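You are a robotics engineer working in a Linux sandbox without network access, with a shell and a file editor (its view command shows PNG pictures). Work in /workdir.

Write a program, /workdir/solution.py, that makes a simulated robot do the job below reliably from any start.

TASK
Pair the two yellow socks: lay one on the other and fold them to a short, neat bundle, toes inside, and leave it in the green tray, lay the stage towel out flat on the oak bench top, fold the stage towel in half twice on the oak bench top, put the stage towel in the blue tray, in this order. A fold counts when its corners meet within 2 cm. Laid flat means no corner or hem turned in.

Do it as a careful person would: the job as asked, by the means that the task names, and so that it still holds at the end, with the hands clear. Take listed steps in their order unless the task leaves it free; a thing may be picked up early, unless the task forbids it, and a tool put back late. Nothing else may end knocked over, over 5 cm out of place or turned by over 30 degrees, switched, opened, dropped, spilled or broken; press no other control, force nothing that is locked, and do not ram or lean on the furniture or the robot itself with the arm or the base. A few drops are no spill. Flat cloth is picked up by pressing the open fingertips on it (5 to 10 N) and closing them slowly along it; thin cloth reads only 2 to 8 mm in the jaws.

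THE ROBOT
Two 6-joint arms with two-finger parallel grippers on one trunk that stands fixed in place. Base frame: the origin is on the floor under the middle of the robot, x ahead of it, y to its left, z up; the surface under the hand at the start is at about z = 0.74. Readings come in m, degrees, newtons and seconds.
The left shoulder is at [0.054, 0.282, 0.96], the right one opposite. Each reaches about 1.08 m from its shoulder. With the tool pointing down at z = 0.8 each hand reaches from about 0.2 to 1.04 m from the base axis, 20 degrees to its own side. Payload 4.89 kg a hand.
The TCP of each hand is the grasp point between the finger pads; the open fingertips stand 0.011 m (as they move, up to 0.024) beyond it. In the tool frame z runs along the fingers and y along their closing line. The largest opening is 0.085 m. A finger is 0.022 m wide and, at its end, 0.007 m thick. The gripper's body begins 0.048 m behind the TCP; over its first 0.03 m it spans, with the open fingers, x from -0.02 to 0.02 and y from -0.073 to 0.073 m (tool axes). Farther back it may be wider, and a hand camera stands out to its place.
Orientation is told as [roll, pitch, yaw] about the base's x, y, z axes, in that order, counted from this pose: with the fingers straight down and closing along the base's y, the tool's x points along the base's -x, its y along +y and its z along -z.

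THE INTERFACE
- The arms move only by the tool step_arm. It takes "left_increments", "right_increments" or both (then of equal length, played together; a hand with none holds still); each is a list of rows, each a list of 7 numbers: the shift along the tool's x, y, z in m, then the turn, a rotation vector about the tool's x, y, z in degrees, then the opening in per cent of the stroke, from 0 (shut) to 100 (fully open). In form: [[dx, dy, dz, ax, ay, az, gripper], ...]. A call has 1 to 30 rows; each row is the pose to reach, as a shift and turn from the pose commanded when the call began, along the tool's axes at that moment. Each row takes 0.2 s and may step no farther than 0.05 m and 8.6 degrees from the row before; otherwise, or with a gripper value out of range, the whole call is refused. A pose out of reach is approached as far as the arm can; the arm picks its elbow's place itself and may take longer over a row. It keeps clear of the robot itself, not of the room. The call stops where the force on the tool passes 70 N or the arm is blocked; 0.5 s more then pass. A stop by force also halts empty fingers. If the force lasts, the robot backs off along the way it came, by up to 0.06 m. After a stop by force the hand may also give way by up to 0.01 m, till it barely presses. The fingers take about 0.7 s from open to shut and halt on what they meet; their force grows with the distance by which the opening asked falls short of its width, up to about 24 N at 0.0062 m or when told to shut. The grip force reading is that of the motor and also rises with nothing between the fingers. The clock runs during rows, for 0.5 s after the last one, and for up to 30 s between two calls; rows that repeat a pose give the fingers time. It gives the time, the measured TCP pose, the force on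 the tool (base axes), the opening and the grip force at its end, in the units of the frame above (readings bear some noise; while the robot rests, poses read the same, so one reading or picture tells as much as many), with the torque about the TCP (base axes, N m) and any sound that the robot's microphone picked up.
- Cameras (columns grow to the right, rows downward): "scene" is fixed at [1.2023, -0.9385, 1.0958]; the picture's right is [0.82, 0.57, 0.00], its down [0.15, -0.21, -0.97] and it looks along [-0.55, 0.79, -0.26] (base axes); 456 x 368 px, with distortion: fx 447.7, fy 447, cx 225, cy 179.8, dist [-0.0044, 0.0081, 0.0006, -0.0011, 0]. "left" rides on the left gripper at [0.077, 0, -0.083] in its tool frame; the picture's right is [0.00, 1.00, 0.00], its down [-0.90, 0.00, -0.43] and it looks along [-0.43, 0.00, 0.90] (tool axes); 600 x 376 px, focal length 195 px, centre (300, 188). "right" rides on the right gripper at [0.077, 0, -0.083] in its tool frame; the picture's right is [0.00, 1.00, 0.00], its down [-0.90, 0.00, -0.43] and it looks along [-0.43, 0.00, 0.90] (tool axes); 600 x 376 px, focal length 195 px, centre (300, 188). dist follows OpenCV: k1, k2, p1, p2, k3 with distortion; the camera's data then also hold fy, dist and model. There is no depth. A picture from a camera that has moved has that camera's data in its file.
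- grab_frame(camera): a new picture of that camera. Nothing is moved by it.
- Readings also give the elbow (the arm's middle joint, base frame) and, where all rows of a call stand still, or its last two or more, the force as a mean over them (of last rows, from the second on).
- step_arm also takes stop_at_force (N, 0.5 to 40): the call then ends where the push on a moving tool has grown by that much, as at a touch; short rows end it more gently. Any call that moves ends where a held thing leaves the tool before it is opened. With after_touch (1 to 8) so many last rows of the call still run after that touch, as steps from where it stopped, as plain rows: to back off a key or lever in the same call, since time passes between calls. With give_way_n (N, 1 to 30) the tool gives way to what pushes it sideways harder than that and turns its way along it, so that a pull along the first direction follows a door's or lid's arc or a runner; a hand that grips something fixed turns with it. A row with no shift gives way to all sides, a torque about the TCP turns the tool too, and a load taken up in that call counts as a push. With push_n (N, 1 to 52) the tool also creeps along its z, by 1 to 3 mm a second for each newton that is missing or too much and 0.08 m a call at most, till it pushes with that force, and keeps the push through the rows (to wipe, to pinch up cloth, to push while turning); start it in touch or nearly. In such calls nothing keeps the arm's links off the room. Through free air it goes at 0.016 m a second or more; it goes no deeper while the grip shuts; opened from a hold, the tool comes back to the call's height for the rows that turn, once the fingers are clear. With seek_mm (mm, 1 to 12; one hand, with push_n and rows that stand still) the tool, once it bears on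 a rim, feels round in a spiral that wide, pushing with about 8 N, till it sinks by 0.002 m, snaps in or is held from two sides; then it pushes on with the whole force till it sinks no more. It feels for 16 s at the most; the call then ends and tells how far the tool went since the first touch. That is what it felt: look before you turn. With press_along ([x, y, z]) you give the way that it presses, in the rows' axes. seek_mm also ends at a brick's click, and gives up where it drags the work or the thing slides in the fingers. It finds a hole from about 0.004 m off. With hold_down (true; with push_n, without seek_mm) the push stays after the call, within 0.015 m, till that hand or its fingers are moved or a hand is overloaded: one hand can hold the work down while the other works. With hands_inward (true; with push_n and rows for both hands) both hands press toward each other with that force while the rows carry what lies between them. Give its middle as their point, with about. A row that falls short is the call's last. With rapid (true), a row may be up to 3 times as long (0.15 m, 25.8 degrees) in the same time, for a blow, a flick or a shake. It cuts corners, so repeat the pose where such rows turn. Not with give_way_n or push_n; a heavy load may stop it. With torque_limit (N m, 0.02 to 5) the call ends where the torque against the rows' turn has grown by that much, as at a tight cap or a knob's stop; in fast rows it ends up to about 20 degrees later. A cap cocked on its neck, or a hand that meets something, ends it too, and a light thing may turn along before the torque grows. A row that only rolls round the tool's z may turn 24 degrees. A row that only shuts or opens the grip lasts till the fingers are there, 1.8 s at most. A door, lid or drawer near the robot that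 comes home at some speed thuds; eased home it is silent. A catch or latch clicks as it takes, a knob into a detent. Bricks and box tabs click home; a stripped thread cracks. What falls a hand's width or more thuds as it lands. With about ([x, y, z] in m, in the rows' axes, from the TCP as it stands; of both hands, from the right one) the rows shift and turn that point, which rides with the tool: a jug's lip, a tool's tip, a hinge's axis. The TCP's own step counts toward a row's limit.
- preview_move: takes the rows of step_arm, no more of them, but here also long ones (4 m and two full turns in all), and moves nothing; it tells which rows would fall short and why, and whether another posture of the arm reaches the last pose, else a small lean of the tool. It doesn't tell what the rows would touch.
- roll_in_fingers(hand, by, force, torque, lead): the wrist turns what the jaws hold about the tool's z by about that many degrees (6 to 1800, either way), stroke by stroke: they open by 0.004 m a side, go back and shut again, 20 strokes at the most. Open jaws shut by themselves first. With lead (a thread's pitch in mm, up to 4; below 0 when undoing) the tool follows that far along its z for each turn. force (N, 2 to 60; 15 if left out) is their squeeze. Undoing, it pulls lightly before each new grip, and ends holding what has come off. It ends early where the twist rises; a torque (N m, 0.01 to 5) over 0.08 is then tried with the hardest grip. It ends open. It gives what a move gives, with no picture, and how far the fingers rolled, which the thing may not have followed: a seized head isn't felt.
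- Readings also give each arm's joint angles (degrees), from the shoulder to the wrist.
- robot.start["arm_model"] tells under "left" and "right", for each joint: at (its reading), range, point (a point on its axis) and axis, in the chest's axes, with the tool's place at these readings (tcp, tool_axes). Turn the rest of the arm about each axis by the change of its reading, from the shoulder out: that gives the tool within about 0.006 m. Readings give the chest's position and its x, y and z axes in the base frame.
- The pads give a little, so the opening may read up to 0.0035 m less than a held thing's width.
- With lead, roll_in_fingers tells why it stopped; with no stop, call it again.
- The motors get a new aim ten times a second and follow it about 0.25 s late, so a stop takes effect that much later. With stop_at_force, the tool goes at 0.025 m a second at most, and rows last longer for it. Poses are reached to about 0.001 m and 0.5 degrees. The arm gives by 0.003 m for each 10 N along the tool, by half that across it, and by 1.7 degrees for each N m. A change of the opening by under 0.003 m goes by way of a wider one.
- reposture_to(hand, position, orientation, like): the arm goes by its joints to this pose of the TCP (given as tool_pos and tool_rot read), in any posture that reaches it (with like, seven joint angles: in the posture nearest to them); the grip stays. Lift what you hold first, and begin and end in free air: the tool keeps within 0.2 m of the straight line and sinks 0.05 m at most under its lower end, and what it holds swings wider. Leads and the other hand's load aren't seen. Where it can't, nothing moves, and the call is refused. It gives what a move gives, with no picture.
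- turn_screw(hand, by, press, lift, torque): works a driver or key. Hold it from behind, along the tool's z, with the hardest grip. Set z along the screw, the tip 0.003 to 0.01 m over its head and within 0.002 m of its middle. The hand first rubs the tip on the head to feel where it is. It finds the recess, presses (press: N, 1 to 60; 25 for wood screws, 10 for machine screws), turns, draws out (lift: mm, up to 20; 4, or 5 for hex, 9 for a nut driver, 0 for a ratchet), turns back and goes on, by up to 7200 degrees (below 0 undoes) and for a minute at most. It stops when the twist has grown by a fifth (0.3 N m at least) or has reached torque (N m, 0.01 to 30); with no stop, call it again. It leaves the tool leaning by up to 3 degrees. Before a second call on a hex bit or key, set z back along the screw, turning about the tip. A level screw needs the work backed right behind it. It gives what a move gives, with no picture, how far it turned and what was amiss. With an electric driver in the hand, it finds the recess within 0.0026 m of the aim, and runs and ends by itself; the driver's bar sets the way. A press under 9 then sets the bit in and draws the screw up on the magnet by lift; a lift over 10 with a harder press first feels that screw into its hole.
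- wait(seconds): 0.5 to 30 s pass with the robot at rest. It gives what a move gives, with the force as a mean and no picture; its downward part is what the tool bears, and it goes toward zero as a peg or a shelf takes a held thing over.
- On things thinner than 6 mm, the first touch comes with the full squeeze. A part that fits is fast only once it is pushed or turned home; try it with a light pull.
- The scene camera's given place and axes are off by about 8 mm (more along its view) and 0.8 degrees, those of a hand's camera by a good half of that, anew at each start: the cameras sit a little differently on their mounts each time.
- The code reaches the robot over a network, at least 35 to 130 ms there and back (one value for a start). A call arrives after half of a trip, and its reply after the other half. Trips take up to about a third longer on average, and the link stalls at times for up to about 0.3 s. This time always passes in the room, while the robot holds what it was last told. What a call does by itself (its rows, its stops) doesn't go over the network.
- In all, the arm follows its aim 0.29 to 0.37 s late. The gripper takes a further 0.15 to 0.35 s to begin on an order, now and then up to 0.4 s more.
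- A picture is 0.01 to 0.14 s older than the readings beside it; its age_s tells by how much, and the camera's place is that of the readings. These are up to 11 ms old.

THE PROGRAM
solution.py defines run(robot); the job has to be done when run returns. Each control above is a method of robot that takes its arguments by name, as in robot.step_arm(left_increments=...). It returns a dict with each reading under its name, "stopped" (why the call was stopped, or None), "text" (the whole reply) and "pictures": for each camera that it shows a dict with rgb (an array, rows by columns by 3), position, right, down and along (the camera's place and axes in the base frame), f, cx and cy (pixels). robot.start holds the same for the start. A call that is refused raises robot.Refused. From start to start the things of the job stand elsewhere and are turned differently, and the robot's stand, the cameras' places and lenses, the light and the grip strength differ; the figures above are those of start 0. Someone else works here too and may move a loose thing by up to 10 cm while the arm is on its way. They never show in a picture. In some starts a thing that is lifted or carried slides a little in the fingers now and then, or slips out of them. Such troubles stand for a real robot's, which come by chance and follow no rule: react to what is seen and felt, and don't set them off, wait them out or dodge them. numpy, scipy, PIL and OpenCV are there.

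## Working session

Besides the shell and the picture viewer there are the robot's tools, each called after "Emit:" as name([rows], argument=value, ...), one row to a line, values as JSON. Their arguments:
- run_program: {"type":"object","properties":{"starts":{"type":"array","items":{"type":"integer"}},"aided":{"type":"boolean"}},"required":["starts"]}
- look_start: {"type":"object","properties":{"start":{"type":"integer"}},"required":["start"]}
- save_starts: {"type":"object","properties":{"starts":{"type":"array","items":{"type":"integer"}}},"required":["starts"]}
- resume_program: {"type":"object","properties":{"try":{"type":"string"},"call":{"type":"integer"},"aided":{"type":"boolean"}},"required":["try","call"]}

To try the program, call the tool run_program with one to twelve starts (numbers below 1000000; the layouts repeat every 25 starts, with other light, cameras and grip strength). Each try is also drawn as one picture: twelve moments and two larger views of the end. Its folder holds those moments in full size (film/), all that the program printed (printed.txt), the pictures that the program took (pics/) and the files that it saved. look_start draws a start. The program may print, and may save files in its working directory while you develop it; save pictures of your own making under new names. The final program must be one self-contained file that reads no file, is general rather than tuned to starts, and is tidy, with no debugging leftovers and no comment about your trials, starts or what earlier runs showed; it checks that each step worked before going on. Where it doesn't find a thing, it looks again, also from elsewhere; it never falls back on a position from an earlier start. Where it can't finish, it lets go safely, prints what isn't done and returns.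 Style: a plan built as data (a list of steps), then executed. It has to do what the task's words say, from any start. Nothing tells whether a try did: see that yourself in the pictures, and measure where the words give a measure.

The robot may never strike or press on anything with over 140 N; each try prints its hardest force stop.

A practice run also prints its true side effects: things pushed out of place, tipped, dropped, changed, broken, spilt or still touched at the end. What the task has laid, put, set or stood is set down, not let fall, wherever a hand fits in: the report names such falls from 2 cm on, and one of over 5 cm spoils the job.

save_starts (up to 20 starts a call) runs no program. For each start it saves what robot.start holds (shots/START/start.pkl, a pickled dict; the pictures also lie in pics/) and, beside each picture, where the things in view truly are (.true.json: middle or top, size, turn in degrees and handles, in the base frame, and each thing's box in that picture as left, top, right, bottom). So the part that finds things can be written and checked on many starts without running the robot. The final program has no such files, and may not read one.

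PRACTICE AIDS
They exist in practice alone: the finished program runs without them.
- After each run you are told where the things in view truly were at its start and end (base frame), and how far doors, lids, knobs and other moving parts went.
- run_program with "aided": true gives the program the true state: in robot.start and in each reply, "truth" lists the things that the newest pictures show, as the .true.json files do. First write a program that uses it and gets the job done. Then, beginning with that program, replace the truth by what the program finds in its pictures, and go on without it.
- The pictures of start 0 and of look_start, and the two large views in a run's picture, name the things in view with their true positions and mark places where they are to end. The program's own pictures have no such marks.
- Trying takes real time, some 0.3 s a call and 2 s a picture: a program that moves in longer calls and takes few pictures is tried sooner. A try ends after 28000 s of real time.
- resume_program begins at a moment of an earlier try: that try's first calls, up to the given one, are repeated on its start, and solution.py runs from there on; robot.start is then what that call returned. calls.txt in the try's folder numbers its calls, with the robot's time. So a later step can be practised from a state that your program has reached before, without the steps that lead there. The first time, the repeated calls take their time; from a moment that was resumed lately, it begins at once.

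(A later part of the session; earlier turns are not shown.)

```bash
cd /workdir/dev; cat prim.py
```

```text
# ---------------------------------------------------------------- handling cloth

def hand_skin(pose):
    """Points on the outside of a gripper and its camera."""
    half, axes = pose.gap / 2, pose.axes()
    heights = np.arange(0, 0.125, 0.008)
    steps = [0, 0.035, 0.05, 0.065, 0.085, 0.12]
    wide = np.interp(heights, steps, [half + 0.008, half + 0.014, half + 0.028, max(half + 0.03, 0.055), 0.073, 0.073])
    deep = np.interp(heights, steps, [0.011, 0.011, 0.014, 0.02, 0.025, 0.04])
    points = [[a * d, b * w, 0.02 - h] for h, w, d in zip(heights, wide, deep)
              for a in (-1, 1) for b in np.linspace(-1, 1, 9)]
    points += [[x, y, -0.068 + 0.45 * max(x - 0.077, 0)] for x in np.arange(0.03, 0.101, 0.007) for y in (-0.022, 0, 0.022)]
    return pose.tcp() + np.array(points) @ axes.T


Bite = namedtuple("Bite", "inset opening roll")


class Grip:
    """A way to take an edge: the inner finger pins the cloth while the outer one scoops the edge up against it.

    out points from the cloth across its edge, flip tells on which side the camera is, and lean is added to
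    the bite's own roll.
    """

    def __init__(self, hand, edge, out, bite, flip, lean=(0.0, 0.0)):
        self.hand, self.edge, self.out, self.bite = hand, edge, out, bite
        start = Pose(edge + out * (bite.opening / 2 - bite.inset), BENCH, wrist_side(hand, edge, heading(out) + 90 * flip),
                     lean - out * bite.roll, bite.opening)
        along = left_of(out) * np.sign(left_of(out) @ (edge - ARM_BASE[hand]))
        self.open = in_reach(hand, start, along, 40)
        self.shut = self.open.but(xy=edge + out * (0.15 * bite.opening - bite.inset), gap=0.0)

    def room(self, boxes):
        return min(box.clearance(hand_skin(pose)) for box in boxes for pose in (self.open, self.shut))


def facing(pose, out):
    """The camera's heading, nearest to the present one, at which the jaws close along out."""
    return pose.side + wrap(heading(out) + 90 - pose.side, 180)


class Workplace:
    """The robot at the bench: what it knows of the boxes there, and its ways to look at and handle cloth."""

    def __init__(self, robot):
        self.robot, self.arms = robot, Arms(robot)
        self.cameras = {hand: Camera() for hand in HANDS}
        self.boxes, self.middle, self.front = {}, 0.0, None
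        self.focus, self.sight, self.pair = None, None, None
        self.wary, self.towel_out = True, False

    # looking

    def picture(self, hand):
        return {**self.robot.grab_frame(camera=hand)["pictures"][hand], "gap": self.arms.gap(hand)}

    def parked(self, hand):
        return Pose((0.55, self.middle + 0.42 * LEFTWARD[hand]), 1.05, 180)

    def rise(self):
        if min(pose.z for pose in self.arms.pose.values()) < 0.85:
            return [{hand: pose.but(z=max(pose.z, 0.86)) for hand, pose in self.arms.pose.items()}]
        return []

    def stand_back(self):
        self.arms.move(*self.rise(), {hand: self.parked(hand) for hand in HANDS})

    def go_over(self, hand, spot, height, side=180.0, gap=0.0):
        """Brings a hand's camera to that height over the spot, and the other hand out of the way."""
        other = HANDS[hand == "left"]
        pose = Pose(np.array(spot) - way(side) * (0.077 - 0.16 * height), BENCH + height - 0.1, side, gap=gap)
        for back in np.arange(0, 0.2, 0.01):
            viewpoint = pose.but(xy=pose.xy - unit(pose.xy - ARM_BASE[hand]) * back)
            if np.radians(np.linalg.norm(in_reach(hand, viewpoint).lean)) * (height - 0.1) <= back:
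                break
        self.arms.move(*self.rise(), {hand: viewpoint, other: self.parked(other)}, {"rows": 1})
        if any(self.arms.holds(h) for h in HANDS):
            raise Setback("cloth has clung to the fingers")

    def view(self, hand, spot, reach, z):
        ahead = np.clip([spot[0] - reach, spot[0] + reach], self.front - 0.025, self.front + 0.53)
        return TopView(self.picture(hand), self.cameras[hand], (ahead, (spot[1] - reach, spot[1] + reach)), z)

    def cloth_in(self, top, kind):
        """Where socks, the towel on the bench or the towel in its basket show in a view."""
        if kind == "socks":
            return top.coloured("sock")
        if kind == "heap":
            within = copy(top)
            within.seen = top.seen & (self.boxes["basket"].outside(top.grid) < -0.008)
            return towel_in(within, "grey")[0]
        top.hide(self.boxes["basket"])
        return towel_in(top, "oak")[0]

    def expect(self, spot, height, z=BENCH + 0.003, lengthwise=False):
        """Notes where the next look should begin."""
        self.focus, self.sight = (np.array(spot, float), height, z, lengthwise), None

    def find(self, kind, least):
        """A view that shows the cloth whole, and the cloth in it; it looks from elsewhere as long as needed."""
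        if self.sight and self.sight[0] is self.arms.reading:
            return self.sight[1:]
        spot, height, z, lengthwise = self.focus
        elsewhere = [(0.8, self.middle + y) for y in (0.0, -0.35, 0.3)] if kind != "heap" else [spot + (0, 0.1)]
        best = None
        for _ in range(4):
            hand = "left" if spot[1] > 0.0 or kind == "heap" else "right"
            self.go_over(hand, spot, height, 180 - 90 * LEFTWARD[hand] * lengthwise)
            top = self.view(hand, spot, 0.36, z)
            cloth = self.cloth_in(top, kind)
            parts = [part for part in parts_of(cloth) if top.area(part) > least]
            if not parts and (best or not elsewhere):
                break
            if not parts:
                spot, height = np.array(elsewhere.pop(0)), 0.52
                continue
            cloth = np.any(parts[:2 if kind == "socks" else 1], axis=0)
            log("find", kind, spot, height, "area", top.area(cloth), "cut", top.cut_off(cloth))  # dev
            if best is None or top.area(cloth) > best[0].area(best[1]):
                best = top, cloth
            if top.cut_off(cloth) < 0.12 or height > 0.5:
                break
            spot, height = top.grid[cloth].mean(axis=0), height + 0.08
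        if best is None:
            raise Setback(f"no {kind} in sight")
        self.focus, self.sight = (best[0].grid[best[1]].mean(axis=0), height, z, lengthwise), (self.arms.reading, *best)
        return best

    def confirm(self, grip, kind, top, cloth):
        """Makes sure, from right above, that the cloth still lies where it was seen."""
        if not self.wary:
            return
        close = self.view(grip.hand, grip.edge, 0.08, top.z)
        differs = self.cloth_in(close, kind) != (top.at(cloth, close.grid) > 0.5)
        both = close.seen & (top.at(top.seen, close.grid) > 0.99) & (np.linalg.norm(close.grid - grip.edge, axis=-1) < 0.065)
        log("confirm", (differs & both).sum() / max(both.sum(), 1), close.area(both))  # dev
        if (differs & both).sum() > 0.2 * both.sum():
            raise Setback("the cloth has been moved")

    # handling

    def fits(self, grip):
        return overreach(grip.hand, grip.open) < 0.002 and grip.room(self.boxes.values()) > 0.004

    def best(self, grips, side):
        """Of the grips that fit, the one with the most room, the least lean and the camera nearest to that side."""
        def cost(grip):
            return (np.linalg.norm(grip.open.lean + grip.out * grip.bite.roll) + 0.3 * abs(grip.open.side - side)
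                    - 2 * grip.bite.roll - 1500 * min(grip.room(self.boxes.values()), 0.014))

        return min(filter(self.fits, grips), key=cost, default=None)

    def hover(self, *grips, z=0.86):
        goal = {hand: self.parked(hand) for hand in HANDS} | {grip.hand: grip.open.but(z=z) for grip in grips}
        self.arms.move(*self.rise(), goal, {"rows": 1})

    def pinch(self, grips, floor, least, force=7.0):
        """Presses the open fingertips down, closes them slowly, and checks that each holds at least so much."""
        def each(pose, z):
            return {grip.hand: getattr(grip, pose).but(z=z) for grip in grips}

        arms, z = self.arms, floor + 0.003
        arms.move(each("open", floor + 0.03), {**each("open", z), "pace": 0.014})
        if max(arms.force(grip.hand)[2] for grip in grips) > 16:
            raise Setback("the fingers met something above the cloth")
        wiggle = {hand: pose.but(side=pose.side + 1) for hand, pose in each("shut", z).items()}
        arms.move({**each("open", z), "rows": 3}, {**each("shut", z), "rows": 6}, wiggle, each("shut", z), push_n=force)
        arms.move({**each("shut", z + 0.012), "rows": 2})
        if min(arms.gap(grip.hand) for grip in grips) < least:
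            raise Setback("the pinch missed")

    def eased(self, hands):
        """The poses in which these hands, which must still hold the cloth, no longer press on it."""
        arms = self.arms
        if not all(arms.holds(hand) for hand in hands):
            raise Setback("the cloth has slipped out")
        return {h: arms.pose[h].but(z=arms.pose[h].z + 0.00045 * max(arms.force(h)[2] - 1.5, 0)) for h in hands}

    def release(self, outs, opening, sweep, rise=0.002):
        """Opens the jaws a little and strokes the held edge down flat, outward, without pressing on it."""
        arms, start = self.arms, self.eased(outs)

        def each(along, up):
            return {h: pose.but(xy=pose.xy + outs[h] * along, z=pose.z + up, gap=opening) for h, pose in start.items()}

        arms.move({**each(opening / 2 - 0.002, 0), "rows": 3}, {"rows": 1}, {**each(sweep, rise), "rows": 3},
                  {**each(sweep + 0.005, 0.07), "rows": 3})

    def unpinch(self, outs, opening):
        """Draws the outer finger away, so that the held edge drops flat while the inner finger stays where it is."""
        loose = {h: pose.but(gap=self.arms.gap(h) + 0.007) for h, pose in self.eased(outs).items()}
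        wide = {h: pose.but(xy=pose.xy + outs[h] * (opening - pose.gap) / 2, gap=opening) for h, pose in loose.items()}
        self.arms.move(loose, {"rows": 2})
        self.arms.move({**wide, "rows": 5}, {"rows": 2}, {h: pose.but(z=pose.z + 0.07) for h, pose in wide.items()}, pace=0.025)

    def slide(self, hand, pose, shift):
        """Gathers a handful of rumpled cloth and slides it along."""
        arms, other = self.arms, HANDS[hand == "left"]
        arms.move(*self.rise(), {hand: pose.but(z=0.88), other: self.parked(other)}, {hand: pose.but(z=pose.z + 0.04)})
        arms.move({hand: pose.but(z=pose.z + 0.003)}, pace=0.005, stop_at_force=5.0)
        shut = arms.pose[hand].but(z=arms.pose[hand].z + 0.003, gap=0.0)
        arms.move({hand: shut, "rows": 6}, {"rows": 2})
        there = shut.but(xy=shut.xy + shift, z=shut.z + 0.008)
        arms.move({hand: shut.but(z=there.z)}, {hand: there}, {"rows": 1}, {hand: there.but(gap=0.06), "rows": 3}, {"rows": 3},
                  {hand: there.but(z=0.88, gap=0.06), "pace": 0.04}, pace=0.015)

    def nudge(self, spot, shift, floor):
        """Slides flat cloth along under a shut fingertip."""
        hand = min(HANDS, key=lambda h: dist(spot, ARM_BASE[h]))
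        other, pose = HANDS[hand == "left"], Pose(spot, floor + 0.003, wrist_side(hand, spot, 180))
        pose = max((pose.but(side=side) for side in (180, 135, 225, 90, 270)), key=lambda p: min(0.015, *(
            box.clearance(hand_skin(in_reach(hand, p.but(xy=p.xy + s)))) for box in self.boxes.values() for s in (0, shift))))
        self.arms.move(*self.rise(), {hand: pose.but(z=0.86), other: self.parked(other)}, {hand: pose.but(z=floor + 0.03)},
                       {hand: pose, "pace": 0.014})
        self.arms.move({hand: pose, "rows": 3}, {hand: pose.but(xy=spot + shift)}, {"rows": 1}, pace=0.01, push_n=4.0)

    def let_go(self):
        """Sets down whatever the hands hold, and lifts them clear."""
        arms = self.arms
        held = {hand: arms.pose[hand] for hand in HANDS if arms.holds(hand)}
        if any(pose.z > BENCH + 0.05 for pose in held.values()):
            shift = (0.85, self.middle) - np.mean([pose.xy for pose in held.values()], axis=0)
            high = max(pose.z for pose in held.values()) + 0.03
            arms.move({h: p.but(xy=p.xy + shift - (0.25, 0), z=high) for h, p in held.items()}
                      | {h: self.parked(h) for h in HANDS if h not in held},
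                      {h: p.but(xy=p.xy + shift, z=BENCH + 0.02) for h, p in held.items()})
        opened = {hand: pose.but(gap=max(pose.gap, 0.03)) for hand, pose in arms.pose.items()}
        arms.move({**opened, "rows": 4}, {hand: pose.but(z=max(pose.z, 0.86)) for hand, pose in opened.items()})
```

```bash
cd /workdir/dev; sed -n 1,330p job.py
```

```text
# ---------------------------------------------------------------- the boxes

GOOD, ROUGH, BAD = "good", "rough", "bad"
BOXES = {"blue": ("right", "blue", 0.035, 0.045), "green": ("right", "green", 0.035, 0.022),
         "basket": ("left", "grey", 0.07, 0.1)}


def box_in(place, name, picture):
    hand, colour, height, least = BOXES[name]
    return find_box(picture, place.cameras[hand], colour, height, least)


def find_boxes(place):
    """Finds the trays and the basket, and learns the cameras' colours and mounts on the way."""
    sources = {}
    for x, aside, z in ((0.8, 0.37, 1.22), (0.72, 0.47, 1.25), (0.8, 0.25, 1.15)):
        place.arms.move({hand: Pose((x, aside * LEFTWARD[hand]), z) for hand in HANDS}, {"rows": 1})
        for hand in {BOXES[name][0] for name in BOXES if name not in sources}:
            picture = place.picture(hand)
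            place.cameras[hand].learn_colours(picture)
            sources |= {name: picture for name in BOXES
                        if BOXES[name][0] == hand and name not in sources and box_in(place, name, picture)}
        if len(sources) == len(BOXES):
            break
    else:
        raise Setback("a tray or the basket is not in sight")
    place.boxes = {name: box_in(place, name, picture) for name, picture in sources.items()}
    place.middle = free_middle(place, ("blue", "green"))
    for hand in HANDS:
        for x in (0.76, 0.68, 0.84):
            place.go_over(hand, (x, place.middle), 0.25, gap=FULL_GAP)
            if place.cameras[hand].learn_mount(place.picture(hand)):
                break
    place.boxes = {name: box_in(place, name, picture) or place.boxes[name] for name, picture in sources.items()}
    for hand, x in (("right", 0.62), ("left", 0.65)):
        if place.front is None:
            place.go_over(hand, (x, place.middle), 0.25)
            place.front = find_front(place.picture(hand), place.cameras[hand], place.middle)
    log("front", place.front)  # dev
    log({n: (b.centre, b.half * 2, heading(b.axes[0])) for n, b in place.boxes.items()}, [c.shift for c in place.cameras.values()])  # dev


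def free_middle(place, trays):
    """The middle of the free strip between these trays and the basket."""
    return (max(place.boxes[name].point(a, 1)[1] for name in trays for a in (-1, 1))
            + min(place.boxes["basket"].point(a, -1)[1] for a in (-1, 1))) / 2


def boxes_known(place):
    return GOOD if len(place.boxes) == len(BOXES) and place.front else BAD


def box_again(place, name):
    """Looks whether a box still stands where it did; what the hand holds may hide it."""
    known, hand = place.boxes[name], BOXES[name][0]
    for height in (None, 0.55):
        if height:
            pose = place.arms.pose[hand]
            place.arms.move({hand: pose.but(xy=(min(pose.xy[0], 0.78), pose.xy[1]), z=BENCH + height - 0.1)}, {"rows": 1})
        box = box_in(place, name, place.picture(hand))
        log("box again", name, box and (box.centre - known.centre, box.half - known.half))  # dev
        if box and np.abs(box.half - known.half).max() < 0.009:
            if dist(box.centre, known.centre) > 0.015:
                place.boxes[name] = box
            break
    return place.boxes[name]


def draw_basket(place):
    """Draws the basket a little nearer by its wall if the right hand could not work in its near corner."""
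    arms = place.arms
    arms.move(*place.rise(), {"left": Pose((0.8, place.boxes["basket"].centre[1]), 1.22), "right": place.parked("right")}, {"rows": 1})
    basket = box_again(place, "basket")
    toward = ARM_BASE["right"] - basket.point(-1, -1)
    shift = unit(toward) * min(np.linalg.norm(toward) - 0.845, 0.04)
    log("basket", np.linalg.norm(toward))  # dev
    if shift @ unit(toward) < 0.012:
        return
    held = Pose(basket.point(-0.55, -1, -0.003), basket.top - 0.022, 180 + heading(basket.axes[0]))
    there = held.but(xy=held.xy + shift)
    arms.move({"left": held.but(z=0.86, gap=0.045)}, {"left": held.but(gap=0.045), "pace": 0.02}, {"left": held, "rows": 5}, {"rows": 2})
    if not arms.holds("left"):
        raise Setback("the basket's wall was missed")
    arms.move({"left": there, "pace": 0.01}, {"rows": 1}, {"left": there.but(gap=0.04), "rows": 3}, {"rows": 2},
              {"left": there.but(z=0.87, gap=0.04)})
    basket.centre = basket.centre + shift


def stow(place, grip, length, name, sense, thickness):
    """Lifts a pinched packet, draws it in over a tray's side wall (sense 1 is leftward) and lays it down."""
    arms, tray, start = place.arms, place.boxes[name], grip.shut
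    hang, high = length - grip.bite.inset, BENCH + length + 0.03
    turn = wrap(heading(tray.axes[1] * sense) - heading(grip.out))
    pose = Pose(tray.point(0, 1, 0.12), high, start.side + turn)
    lifts = ((0.27, BENCH + 0.02 + 0.5 * hang), (0.5, BENCH + 0.02 + 0.87 * hang), (0.7, high))
    arms.move(*[{"right": start.but(xy=start.xy - grip.out * hang * back, z=z), "pace": 0.03} for back, z in lifts],
              {"right": pose}, {"rows": 1})
    tray = box_again(place, name)
    inward = tray.axes[1] * sense
    wall, end = tray.point(0, -sense), tray.centre + inward * (length / 2 - 0.003 - grip.bite.inset)
    path = ((wall - inward * 0.03, BENCH + 0.025 + hang), (wall + inward * 0.28 * hang, tray.top + 0.55 * hang),
            (end - inward * 0.22 * hang, tray.top + 0.015), (end, BENCH + 0.005 + thickness))
    arms.move({"right": pose.but(xy=wall - inward * 0.05)},
              *[{"right": pose.but(xy=xy, z=z), "pace": 0.025} for xy, z in path])
    place.unpinch({"right": inward}, grip.bite.inset + 0.017)
    place.expect(tray.centre, 0.28, BENCH + thickness)


def lies_in(tray, outline):
    return tray.outside(outline).max() < 0.008


# ---------------------------------------------------------------- the socks

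SOCK_AREA = cv2.contourArea(np.float32(Sock.SHAPE))
SOCK_HOLDS, HOLLOW = ((0.016, 0.041), (0.288, 0.175)), 116
TOE, TOE_RADIUS, TOE_BED = np.array([0.303, 0.148]), 0.035, np.array([0.088, 0.005])


def see_flat_socks(place, count):
    top, cloth = place.find("socks", 0.003)
    socks = sorted(find_socks(top, count), key=lambda sock: sock.outline()[:, 0].mean())
    log("socks", [(s.origin, s.turn, s.mirror, s.misfit) for s in socks], top.area(cloth) / SOCK_AREA)  # dev
    if len(socks) < count:
        raise Setback("the socks do not lie flat")
    return top, cloth, socks


def toe_fold(place, sock):
    """The best grip on the toe, and the pose in which it lays the toe on the leg; None if there is no room."""
    crease, normal = sock.point((TOE + TOE_BED) / 2), unit(sock.point(TOE) - sock.point(TOE_BED))
    options = []
    for hand, angle in product(HANDS, (45, 25, 65)):
        out = sock.way(angle)
        turn = 2 * wrap(heading(normal) - heading(out))
        grip = place.best((Grip(hand, sock.point(TOE) + out * TOE_RADIUS, out, Bite(0.04, 0.055, roll), flip)
                           for roll, flip in product((8, 4), (1, -1))), 180 - turn / 2)
        if grip:
            xy = grip.shut.xy - 2 * normal * ((grip.shut.xy - crease) @ normal)
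            goal = in_reach(hand, Pose(xy, BENCH + 0.016, grip.open.side + turn))
            if overreach(hand, goal) < 0.002 and abs(goal.side - arm_heading(hand, xy) - 180) < 165:
                cost = np.linalg.norm(grip.open.lean) + 0.4 * np.linalg.norm(goal.lean) + 0.4 * abs(angle - 45)
                options.append((cost, grip, goal.but(lean=(0, 0)), way(heading(out) + turn + 180)))
    return min(options, key=lambda option: option[0])[1:] if options else None


def stack_socks(place):
    """Takes the nearer sock by cuff and toe, lets it hang, and lays it on the farther one."""
    arms = place.arms
    for tries_left in (2, 1, 0):
        place.expect((0.81, place.middle), 0.54)
        top, cloth, (upper, lower) = see_flat_socks(place, 2)
        if toe_fold(place, lower) or not tries_left:
            break
        spot = lower.point((0.045, 0.0))
        place.nudge(spot, unit(spot - lower.point((0.175, 0.045))) * 0.03, BENCH + 0.003)
    holds = dict(zip(HANDS, sorted(SOCK_HOLDS, key=lambda own: -upper.point(own)[1])))
    grips = [place.best((Grip(hand, upper.point(own) + shift * unit(upper.point((0.15, 0.1)) - upper.point(own)),
                              upper.way(HOLLOW), Bite(0.02, 0.035, 6 - 100 * shift), flip)
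                         for flip, shift in product((1, -1), (0.0, 0.012))), 180 + 90 * LEFTWARD[hand])
             for hand, own in holds.items()]
    if None in grips:
        raise Setback("no room to take the sock")
    place.hover(*grips, z=0.88)
    place.confirm(grips[1], "socks", top, cloth)
    place.pinch(grips, BENCH + 0.002, 0.0011)
    holds = {grip.hand: (grip.edge - upper.origin) @ upper.axes.T for grip in grips}

    def over(sock, back, height):
        out = sock.way(HOLLOW)
        return {hand: Pose(sock.point(own) - out * (0.03 + back), BENCH + height, facing(arms.pose[hand], out))
                for hand, own in holds.items()}

    arms.move(over(upper, 0.02, 0.06), over(upper, 0.07, 0.13), over(upper, 0.1, 0.18), over(lower, 0.15, 0.18), {"rows": 2})
    arms.move(*[over(lower, 0.15 * (1 - np.cos(t)), 0.009 + 0.125 * np.sin(t)) for t in np.radians(range(90, -1, -18))],
              pace=0.025)
    place.release({hand: lower.way(HOLLOW) for hand in HANDS}, 0.016, 0.028, 0.004)
    place.expect((0.81, place.middle), 0.54)


def socks_stacked(place):
    top, cloth = place.find("socks", 0.003)
    spread = top.area(cloth) / SOCK_AREA
    log("stacked", spread)  # dev
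    return GOOD if 0.85 < spread < 1.4 else BAD


def turn_over(place, hand, goal, out, opening):
    """Carries the held end over in an arc, like a page, and leaves it there."""
    start = place.arms.pose[hand]
    arc = [(start.toward(goal, (1 - np.cos(t)) / 2), np.sin(t)) for t in np.radians([25, 50, 75, 100, 125, 150, 180])]
    place.arms.move(*[{hand: pose.but(z=pose.z + 0.3 * dist(start.xy, goal.xy) * lift)} for pose, lift in arc], pace=0.03)
    place.release({hand: out}, opening, 0.04, 0.004)


def fold_toes(place):
    """Folds both feet back along the legs."""
    top, cloth = place.find("socks", 0.003)
    pair = next(iter(find_socks(top, 1)), None)
    fold = pair and toe_fold(place, pair)
    if not fold:
        raise Setback("no way to take the toes")
    grip, goal, out = fold
    place.pair = pair
    place.hover(grip)
    place.confirm(grip, "socks", top, cloth)
    place.pinch([grip], BENCH + 0.002, 0.003 if place.wary else 0.0011)
    place.expect(pair.point((0.14, 0.03)), 0.32, BENCH + 0.01)
    turn_over(place, grip.hand, goal, out, 0.02)


def see_pair(place):
    """The outline of the folded pair in the leg's own axes, which are brought to where the cuffs now are."""
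    top, cloth = place.find("socks", 0.003)
    pair, outline = place.pair, top.outline(parts_of(cloth)[0])
    own = (outline - pair.origin) @ pair.axes.T
    cuff = own[own[:, 0] < own[:, 0].min() + 0.03]
    shift = np.array([cuff[:, 0].min(), (cuff[:, 1].min() + cuff[:, 1].max()) / 2])
    pair.origin = pair.point(shift)
    log("pair", shift, (own - shift).min(0), (own - shift).max(0), top.area(cloth))  # dev
    return top, cloth, own - shift


def toes_folded(place):
    length, width = np.ptp(see_pair(place)[2], axis=0)
    return GOOD if length < 0.28 and width < 0.17 else BAD


def far_end(own, across):
    band = own[np.abs(own[:, 1] - across) < 0.006]
    return band[band[:, 0].argmax()]


def fold_heels(place):
    """Folds the heel end over the toes, first drawing the pair within reach of the hand that serves the tray."""
    top, cloth, own = see_pair(place)
    pair, end = place.pair, far_end(own, 0.015)
    draw = next((d for d in np.arange(0, 0.12, 0.02) if dist(pair.point((0.09 + d, 0)), ARM_BASE["right"]) < 0.96), 0.12)
    hand = min(HANDS, key=lambda h: max(dist(pair.point((u + draw, 0)), ARM_BASE[h]) for u in (0.0, end[0])))
    grip = place.best((Grip(hand, pair.point(end), pair.way(20), Bite(0.04, 0.06, roll), flip)
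                       for roll, flip in product((12, 6), (1, -1))), 180)
    if not grip:
        raise Setback("no way to take the heels")
    place.hover(grip)
    place.confirm(grip, "socks", top, cloth)
    place.pinch([grip], BENCH + 0.004, 0.0055 if place.wary else 0.0011)
    held = place.arms.pose[hand]
    if draw:
        place.arms.move({hand: held.but(xy=held.xy + pair.way(0) * (draw + 0.005))}, pace=0.02)
    place.expect(pair.point((0.08 + draw, 0)), 0.28, BENCH + 0.015)
    turn_over(place, hand, Pose(pair.point((0.04 + draw, 0)), BENCH + 0.028, facing(held, pair.way(175))), pair.way(175), 0.028)


def socks_bundled(place):
    length, width = np.ptp(see_pair(place)[2], axis=0)
    return GOOD if length < 0.16 and width < 0.15 else BAD


def stow_bundle(place):
    """Takes the bundle by its closed end and lays it in the green tray."""
    top, cloth, own = see_pair(place)
    pair = place.pair
    end = far_end(own, np.mean(own[own[:, 0] > own[:, 0].max() - 0.03, 1]))
    grip = place.best((Grip("right", pair.point(end), pair.way(0), Bite(0.045, 0.065, roll), flip)
                       for roll, flip in product((12, 6), (1, -1))), 180)
    if not grip:
        raise Setback("no way to take the bundle")
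    place.hover(grip)
    place.confirm(grip, "socks", top, cloth)
    place.pinch([grip], BENCH + 0.004, 0.005, 9.0)
    stow(place, grip, end[0], "green", np.sign(grip.out[1]), 0.026)


def bundle_stowed(place):
    top, cloth = place.find("socks", 0.003)
    outline = top.outline(cloth)
    log("bundle", 2 * Box(outline, 0).half, place.boxes["green"].outside(outline).max())  # dev
    return GOOD if lies_in(place.boxes["green"], outline) else BAD


# ---------------------------------------------------------------- the towel

HEM_BITE = Bite(0.028, 0.04, 6)
HALF_LENGTH = TOWEL_LENGTH / 2
Hold = namedtuple("Hold", "beside bite side lean")


def see_sheet(place):
    sheet = Sheet(*place.find("towel", 0.012))
    log("sheet", sheet.corners, "sides", sheet.sides, "size", sheet.size, "blunt", sheet.bluntness, "area", sheet.area)  # dev
    return sheet


def short_edge(place, kind, floor):
    """A view of the towel, and the open corners at the ends of a short edge: for the left hand and for the right."""
    basket = place.boxes["basket"]
    for offset, height in (((-0.01, -0.05), 0.42), ((0.04, 0.0), 0.48), ((0.02, -0.12), 0.4)):
        place.expect((basket.centre if kind == "heap" else np.array([0.81, place.middle])) + offset, height, floor)
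        top, cloth = place.find(kind, 0.012)
        corners = find_corners(top, cloth, towel_in(top, "oak")[1])
        log("corners", [(c.xy, c.score, c.mirror, heading(c.long)) for c in corners])  # dev
        pairs = [(a, b) for a, b in product(corners, corners)
                 if a.mirror < b.mirror and 0.2 < dist(a.xy, b.xy) < 0.32 and -30 < heading(a.xy - b.xy) < 140
                 and min(a.short @ unit(b.xy - a.xy), b.short @ unit(a.xy - b.xy)) > 0.7]
        if pairs:
            return top, cloth, max(pairs, key=lambda pair: pair[0].score + pair[1].score)
    raise Setback("no two corners of the towel lie open")


def corner_grip(place, hand, corner, skews, nods):
    """A grip on the long edge beside a corner that clears the boxes, or None."""
    for skew in skews:
        grip = place.best((Grip(hand, corner.xy + corner.long * 0.014, way(heading(-corner.short) + skew), bite,
                                LEFTWARD[hand], -corner.long * nod)
                           for bite, nod in product((HEM_BITE, Bite(0.028, 0.037, 3)), nods)), 90)
        if grip:
            log("grip", hand, grip.room(place.boxes.values()), grip.open.lean, grip.bite, skew)  # dev
            return grip
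    return None


def corner_grips(place, corners, skews):
    """Grips for both hands, the left one leaning so far that its arm keeps well clear of the right one; or None."""
    right = corner_grip(place, "right", corners[1], skews, (0, 8))
    for nods in ((0, 12, 24), (12, 24), (24,)):
        left = right and corner_grip(place, "left", corners[0], skews, nods)
        if left and place.arms.reaches(*[{"left": left.open.but(xy=left.open.xy - (0, 0.025), z=z),
                                          "right": right.open.but(z=z)} for z in (0.87, 0.81, 0.75)]):
```

```bash
cd /workdir/dev; sed -n 330,605p job.py
```

```text
                                          "right": right.open.but(z=z)} for z in (0.87, 0.81, 0.75)]):
            return [left, right]
    return None


def shift_towel(place, heart, corners, floor):
    """Takes the towel by its middle and slides it to where the hands have room at those corners."""
    ends, basket = np.array([corner.xy for corner in corners]), place.boxes["basket"]
    if place.towel_out:
        shift = (0.8, place.middle) - ends.mean(axis=0)
    else:
        own, free = (ends - basket.centre) @ basket.axes.T, basket.half - (0.088, 0.07)
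        shift = (np.maximum(-free - own.min(axis=0), 0) - np.maximum(own.max(axis=0) - free, 0)) @ basket.axes
    inward = unit(sum(corner.long for corner in corners))
    shift = unit(shift + 0.002 * inward) * np.clip(1.4 * np.linalg.norm(shift), 0.03, 0.09)
    pose = Pose(heart + inward * 0.01, floor, 180 + wrap(heading(inward) - 90, 180), gap=0.075)
    log("shift", heart, shift)  # dev
    place.slide("left", pose, shift)


def take_corners(place):
    """Pinches the towel by both ends of a short edge, first sliding it away from walls that leave no room."""
    arms = place.arms
    kind, floor = ("towel", BENCH + 0.002) if place.towel_out else ("heap", BENCH + 0.007)
    for skews in ((0,), (0, -15, 15), (0, -15, 15), (0, -15, 15, -28)):
        top, cloth, corners = short_edge(place, kind, floor)
        grips = corner_grips(place, corners, skews)
        if grips:
            break
        shift_towel(place, top.grid[cloth].mean(axis=0), corners, floor)
    else:
        raise Setback("no room to take the towel")
    arms.move(*place.rise(), {"left": grips[0].open.but(z=0.87), "right": arms.pose["right"].but(side=grips[1].open.side)})
    place.hover(*grips, z=0.87)
    place.confirm(grips[1], kind, top, cloth)
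    place.pinch(grips, floor, 0.0011)


def spread_towel(place):
    """Lets the towel hang from a short edge before the bench, and draws it up over the front edge."""
    arms, width = place.arms, TOWEL_WIDTH - 2 * HEM_BITE.inset + 0.004
    take_corners(place)
    middle, turn = (arms.pose["left"].xy + arms.pose["right"].xy) / 2, heading(arms.pose["left"].xy - arms.pose["right"].xy)
    front, lane = place.front, free_middle(place, ("blue", "green"))

    def both(x, y, height, angle=90.0):
        return {h: Pose((x, y) + LEFTWARD[h] * way(angle) * width / 2, BENCH + height, 90 + angle) for h in HANDS}

    arms.move({h: arms.pose[h].but(z=0.84) for h in HANDS}, both(*middle - (0.1, 0.03), 0.31, turn + (90 - turn) / 3),
              both(front + 0.045, (2 * middle[1] + lane) / 3 - 0.02, 0.46, 90 - (90 - turn) / 4.5),
              both(front - 0.055, lane, 0.46), {"rows": 2})
    place.towel_out = True
    place.expect((front + 0.24, lane), 0.44, lengthwise=True)
    end = {h: pose.but(lean=in_reach(h, pose.but(xy=pose.xy + (0, 0.035 * LEFTWARD[h]), gap=0.02), way(0), 45).lean)
           for h, pose in both(front + TOWEL_LENGTH + 0.012, lane, 0.004).items()}
    arms.move(both(front - 0.055, lane, 0.1), both(front + 0.195, lane, 0.064),
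              {h: p.but(xy=p.xy - (0.03, 0), z=p.z + 0.015) for h, p in end.items()}, {**end, "pace": 0.02}, pace=0.035)
    place.release({hand: way(90 * LEFTWARD[hand]) for hand in HANDS}, 0.018, 0.035)


def towel_flat(place):
    sheet = see_sheet(place)
    excess = sheet.excess(TOWEL_LENGTH, TOWEL_WIDTH)
    whole = np.abs(excess).max() < 0.018 and sheet.area > 0.95 * TOWEL_LENGTH * TOWEL_WIDTH
    return GOOD if whole and sheet.corners[:, 0].min() > place.front + 0.009 else BAD


def corners_near(place, guesses, out, layers):
    """The corners at both ends of an edge, as each hand's camera sees its own from close by."""
    corners, across = {}, unit(guesses["left"] - guesses["right"])
    for hand, guess in guesses.items():
        top = place.view(hand, guess, 0.1, BENCH + 0.004 * layers)
        parts = parts_of(place.cloth_in(top, "towel"))
        if not parts:
            raise Setback("a corner of the towel is not in sight")
        outline = top.outline(parts[0])
        corners[hand] = np.array(sharpened(outline, outline[(outline @ (out + across * LEFTWARD[hand])).argmax()]), float)
        log("corner", hand, corners[hand], "off", corners[hand] - guess)  # dev
    return corners


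def take_edge(place, corners, out, holds, layers):
    """Pinches an edge of the towel with both hands, each beside its corner."""
    def grips_at(corners):
        across = unit(corners["right"] - corners["left"])
        grips = [place.best((Grip(h, corners[h] + across * LEFTWARD[h] * hold.beside, out, hold.bite, flip, across * hold.lean)
                             for flip in (1, -1)), hold.side) for h, hold in holds.items()]
        if None in grips:
            raise Setback("no room to take the towel's edge")
        return grips

    grips = grips_at(corners)
    place.arms.move(*place.rise(), {g.hand: g.open.but(xy=g.open.xy + (0, 0.13 * LEFTWARD[g.hand]), z=0.9) for g in grips},
                    {g.hand: g.open.but(z=0.85) for g in grips}, {"rows": 1})
    seen = corners_near(place, corners, out, layers)
    if max(dist(seen[h], corners[h]) for h in HANDS) < 0.025:
        grips = grips_at(seen)
    elif place.wary:
        raise Setback("the towel has been moved")
    place.pinch(grips, BENCH + 0.001 + 0.001 * layers, 0.0011)
    return grips


def peel(place, grips):
    """Lifts a pinched edge a little, and lays it back if one of its layers has stayed behind."""
    arms = place.arms
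    low = {grip.hand: arms.pose[grip.hand] for grip in grips}
    arms.move({grip.hand: low[grip.hand].but(xy=low[grip.hand].xy - grip.out * 0.035, z=BENCH + 0.065) for grip in grips},
              {"rows": 1}, pace=0.02)
    for grip in grips:
        top = place.view(grip.hand, grip.edge, 0.05, BENCH + 0.004)
        vacated = top.seen & (np.linalg.norm(top.grid - grip.edge + grip.out * 0.008, axis=-1) < 0.012)
        log("peel", grip.hand, place.cloth_in(top, "towel")[vacated].sum(), vacated.sum())  # dev
        if place.cloth_in(top, "towel")[vacated].sum() > 0.4 * vacated.sum():
            arms.move({hand: pose.but(z=pose.z + 0.004) for hand, pose in low.items()}, pace=0.02)
            place.unpinch({grip.hand: grip.out for grip in grips}, 0.06)
            raise Setback("a layer has stayed behind")


class Bar:
    """Both hands with an edge stretched between them, moved as one."""

    def __init__(self, arms, holds):
        left, right = (arms.pose[hand] for hand in HANDS)
        self.holds, self.width = holds, dist(left.xy, right.xy) - 0.002
        self.middle, self.turn = (left.xy + right.xy) / 2, heading(left_of(right.xy - left.xy))
        self.sides = {hand: facing(arms.pose[hand], way(self.turn)) - self.turn for hand in HANDS}

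    def at(self, middle, height, turn):
        leftward = way(turn + 90)
        return {h: Pose(middle + leftward * LEFTWARD[h] * self.width / 2, BENCH + height, self.sides[h] + turn, -leftward * hold.lean)
                for h, hold in self.holds.items()}


def fold_ahead(place, bar, drawn, turn, length, layers, aside=0.0):
    """Draws the held edge back to that spot, sees how far the opposite edge has followed, and lays the one on the other."""
    arms, holds, ahead, leftward = place.arms, bar.holds, way(turn), way(turn + 90)
    arms.move(*[bar.at(drawn + ahead * along * length, height * length, turn)
                for along, height in ((0.1, 0.14), (0, 0.12), (0, 0.12), (0.12, 0.2), (0.26, 0.31), (0.26, 0.31))], pace=0.025)
    hands = {hand: pose.xy for hand, pose in bar.at(drawn, 0, turn).items()}
    corners = corners_near(place, {h: hands[h] + ahead * (length - 0.03) + leftward * LEFTWARD[h] * holds[h].beside for h in HANDS},
                           ahead, layers)
    tabs = {h: float(np.clip(length - 0.006 - (corners[h] - hands[h]) @ ahead, 0.01, 0.06)) for h in HANDS}
    turn = heading(left_of(corners["right"] - corners["left"]))
    middle = sum(corners[h] + way(turn + 90) * (aside - LEFTWARD[h] * holds[h].beside) for h in HANDS) / 2
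    goal = {h: pose.but(xy=pose.xy - way(turn) * tabs[h]) for h, pose in bar.at(middle, 0.013 + 0.007 * layers, turn).items()}
    peak = {h: arms.pose[h].toward(pose, 0.3).but(xy=(hands[h] + pose.xy) / 2, z=BENCH + 0.46 * dist(hands[h], pose.xy))
            for h, pose in goal.items()}
    arms.move(*[{h: peak[h].toward(goal[h], t).but(z=peak[h].toward(goal[h], t * t).z) for h in HANDS}
                for t in (0, 0.3, 0.55, 0.75, 0.9, 1)], pace=0.025)
    peek(place, "held")  # dev
    place.unpinch({hand: way(turn) for hand in HANDS}, max(tabs.values()) + 0.03)
    peek(place, "released")  # dev
    after = corners_near(place, corners, ahead, 2 * layers + 1)  # dev
    log("RESULT", layers, {h: [tabs[h], (after[h] - corners[h]) @ ahead, (after[h] - corners[h]) @ leftward] for h in HANDS})  # dev
    arms.move({h: p.but(xy=p.xy + (0, 0.12 * LEFTWARD[h]), z=0.9) for h, p in arms.pose.items()})
    place.expect(middle - ahead * length / 4, 0.33, BENCH + 0.002 + 0.005 * layers)


def halve_towel(place):
    """Takes the near edge, draws the towel to the front of the bench, and lays that edge on the far one."""
    sheet = see_sheet(place)
    corners = {"left": sheet.corners[3], "right": sheet.corners[0]}
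    holds = {h: Hold(0.022, Bite(0.024, 0.024 + np.clip(corner[0] - place.front - 0.006, 0.006, 0.014), 6), 180 - 90 * LEFTWARD[h], 0)
             for h, corner in corners.items()}
    take_edge(place, corners, -sheet.axes[0], holds, 1)
    bar, ahead = Bar(place.arms, holds), sheet.axes[0]
    fold_ahead(place, bar, bar.middle - ahead * max(bar.middle[0] - place.front + 0.125, 0.09), heading(ahead), TOWEL_LENGTH, 1, 0.005)


def towel_halved(place):
    excess = see_sheet(place).excess(HALF_LENGTH, TOWEL_WIDTH)
    return GOOD if excess.max() < 0.03 else BAD


def quarter_towel(place):
    """Takes the right edge of the halved towel and lays it on the left one."""
    sheet = see_sheet(place)
    holds = {"left": Hold(0.03, Bite(0.036, 0.05, 10), 180, 22), "right": Hold(0.022, Bite(0.03, 0.045, 12), 180, 0)}
    grips = take_edge(place, {"left": sheet.corners[0], "right": sheet.corners[1]}, -sheet.axes[1], holds, 2)
    bar = Bar(place.arms, holds)
    peel(place, grips)
    fold_ahead(place, bar, bar.middle - sheet.axes[1] * 0.03, heading(sheet.axes[1]), TOWEL_WIDTH, 2)


def towel_quartered(place):
    excess = see_sheet(place).excess(HALF_LENGTH, TOWEL_WIDTH / 2)
    return GOOD if excess.max() < 0.035 else BAD


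def stow_towel(place):
    """Takes the packet by its four hems, which keeps the corners together, swings it round on the bench
    and draws it over the wall of the blue tray."""
    top, cloth = place.find("towel", 0.012)
    sheet, heart = Sheet(top, cloth), top.grid[cloth].mean(axis=0)
    grip = place.best((Grip("right", sheet.far_edge(heart), sheet.axes[0], Bite(0.04, 0.055, roll), flip)
                       for roll, flip in product((18, 13), (1, -1))), 270)
    if not grip:
        raise Setback("no way to take the folded towel")
    place.go_over("right", place.boxes["blue"].centre, 0.42)
    tray = box_again(place, "blue")
    place.hover(grip)
    place.confirm(grip, "towel", top, cloth)
    place.pinch([grip], BENCH + 0.002, 0.003)
    peel(place, [grip])
    inward, wall = -tray.axes[1], tray.point(0, 1)
    first, last, lean = heading(grip.out), heading(inward), grip.shut.lean @ left_of(grip.out)

    def held(xy, height, turn):
        return {"right": Pose(xy, BENCH + height, grip.shut.side + turn - first, way(turn + 90) * lean)}

    pivots = np.linspace(grip.shut.xy - grip.out * 0.11, (tray.centre[0], heart[1] - 0.07), 7)
    place.arms.move(*[held(pivot + way(turn) * 0.105, 0.055, turn)
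                      for pivot, turn in zip(pivots, np.linspace(first, last, 7))], pace=0.02)
    end = tray.centre + inward * (HALF_LENGTH / 2 - grip.bite.inset)
    path = ((wall - inward * 0.04, 0.075), (wall + inward * 0.07, 0.075), (end - inward * 0.015, 0.04), (end, 0.024))
    place.arms.move(*[held(xy, height, last) for xy, height in path], pace=0.02)
    place.unpinch({"right": inward}, grip.bite.inset + 0.017)
    place.expect(tray.centre, 0.28, BENCH + 0.019)


def towel_stowed(place):
    sheet = see_sheet(place)
    return GOOD if lies_in(place.boxes["blue"], sheet.outline) else BAD


# ---------------------------------------------------------------- the plan

Step = namedtuple("Step", "name action check builds_on_last")

PLAN = [
    Step("find the trays and the basket", find_boxes, boxes_known, False),
    Step("lay one sock on the other", stack_socks, socks_stacked, False),
    Step("fold the toes in", fold_toes, toes_folded, False),
    Step("fold the socks to a bundle", fold_heels, socks_bundled, False),
    Step("put the bundle in the green tray", stow_bundle, bundle_stowed, False),
    Step("bring the basket within reach", draw_basket, boxes_known, False),
    Step("lay the towel out flat", spread_towel, towel_flat, False),
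    Step("fold the towel in half", halve_towel, towel_halved, True),
    Step("fold the towel in half again", quarter_towel, towel_quartered, False),
    Step("put the towel in the blue tray", stow_towel, towel_stowed, False),
]
TRIES = 4


def guarded(place, name, *calls):
    """What the last call returns; None, with the trouble printed, if one of them fails."""
    try:
        return [call(place) for call in calls][-1]
    except (Setback, place.robot.Refused) as trouble:
        print(f"{name}: {trouble}")
        log("TROUBLE", name, trouble)  # dev
        return None


def run(robot):
    place, index, tries = Workplace(robot), 0, [0] * len(PLAN)
    while index < len(PLAN) and tries[index] < TRIES:
        step = PLAN[index]
        tag(step.action.__name__)  # dev
        place.wary = tries[index] == 0
        tries[index] += 1
        verdict = guarded(place, step.name, step.action, step.check)
        log("VERDICT", step.name, verdict)  # dev
        if verdict == GOOD:
            index += 1
            continue
        if verdict is None:
            guarded(place, "let go", Workplace.let_go)
        elif step.action not in (spread_towel, stack_socks, fold_toes):
            break
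        if step.builds_on_last and guarded(place, step.name, PLAN[index - 1].check) != GOOD:
            index -= 1
    if index < len(PLAN):
        print("Not done:", "; ".join(step.name for step in PLAN[index:]))
    guarded(place, "stand back", Workplace.stand_back)
```

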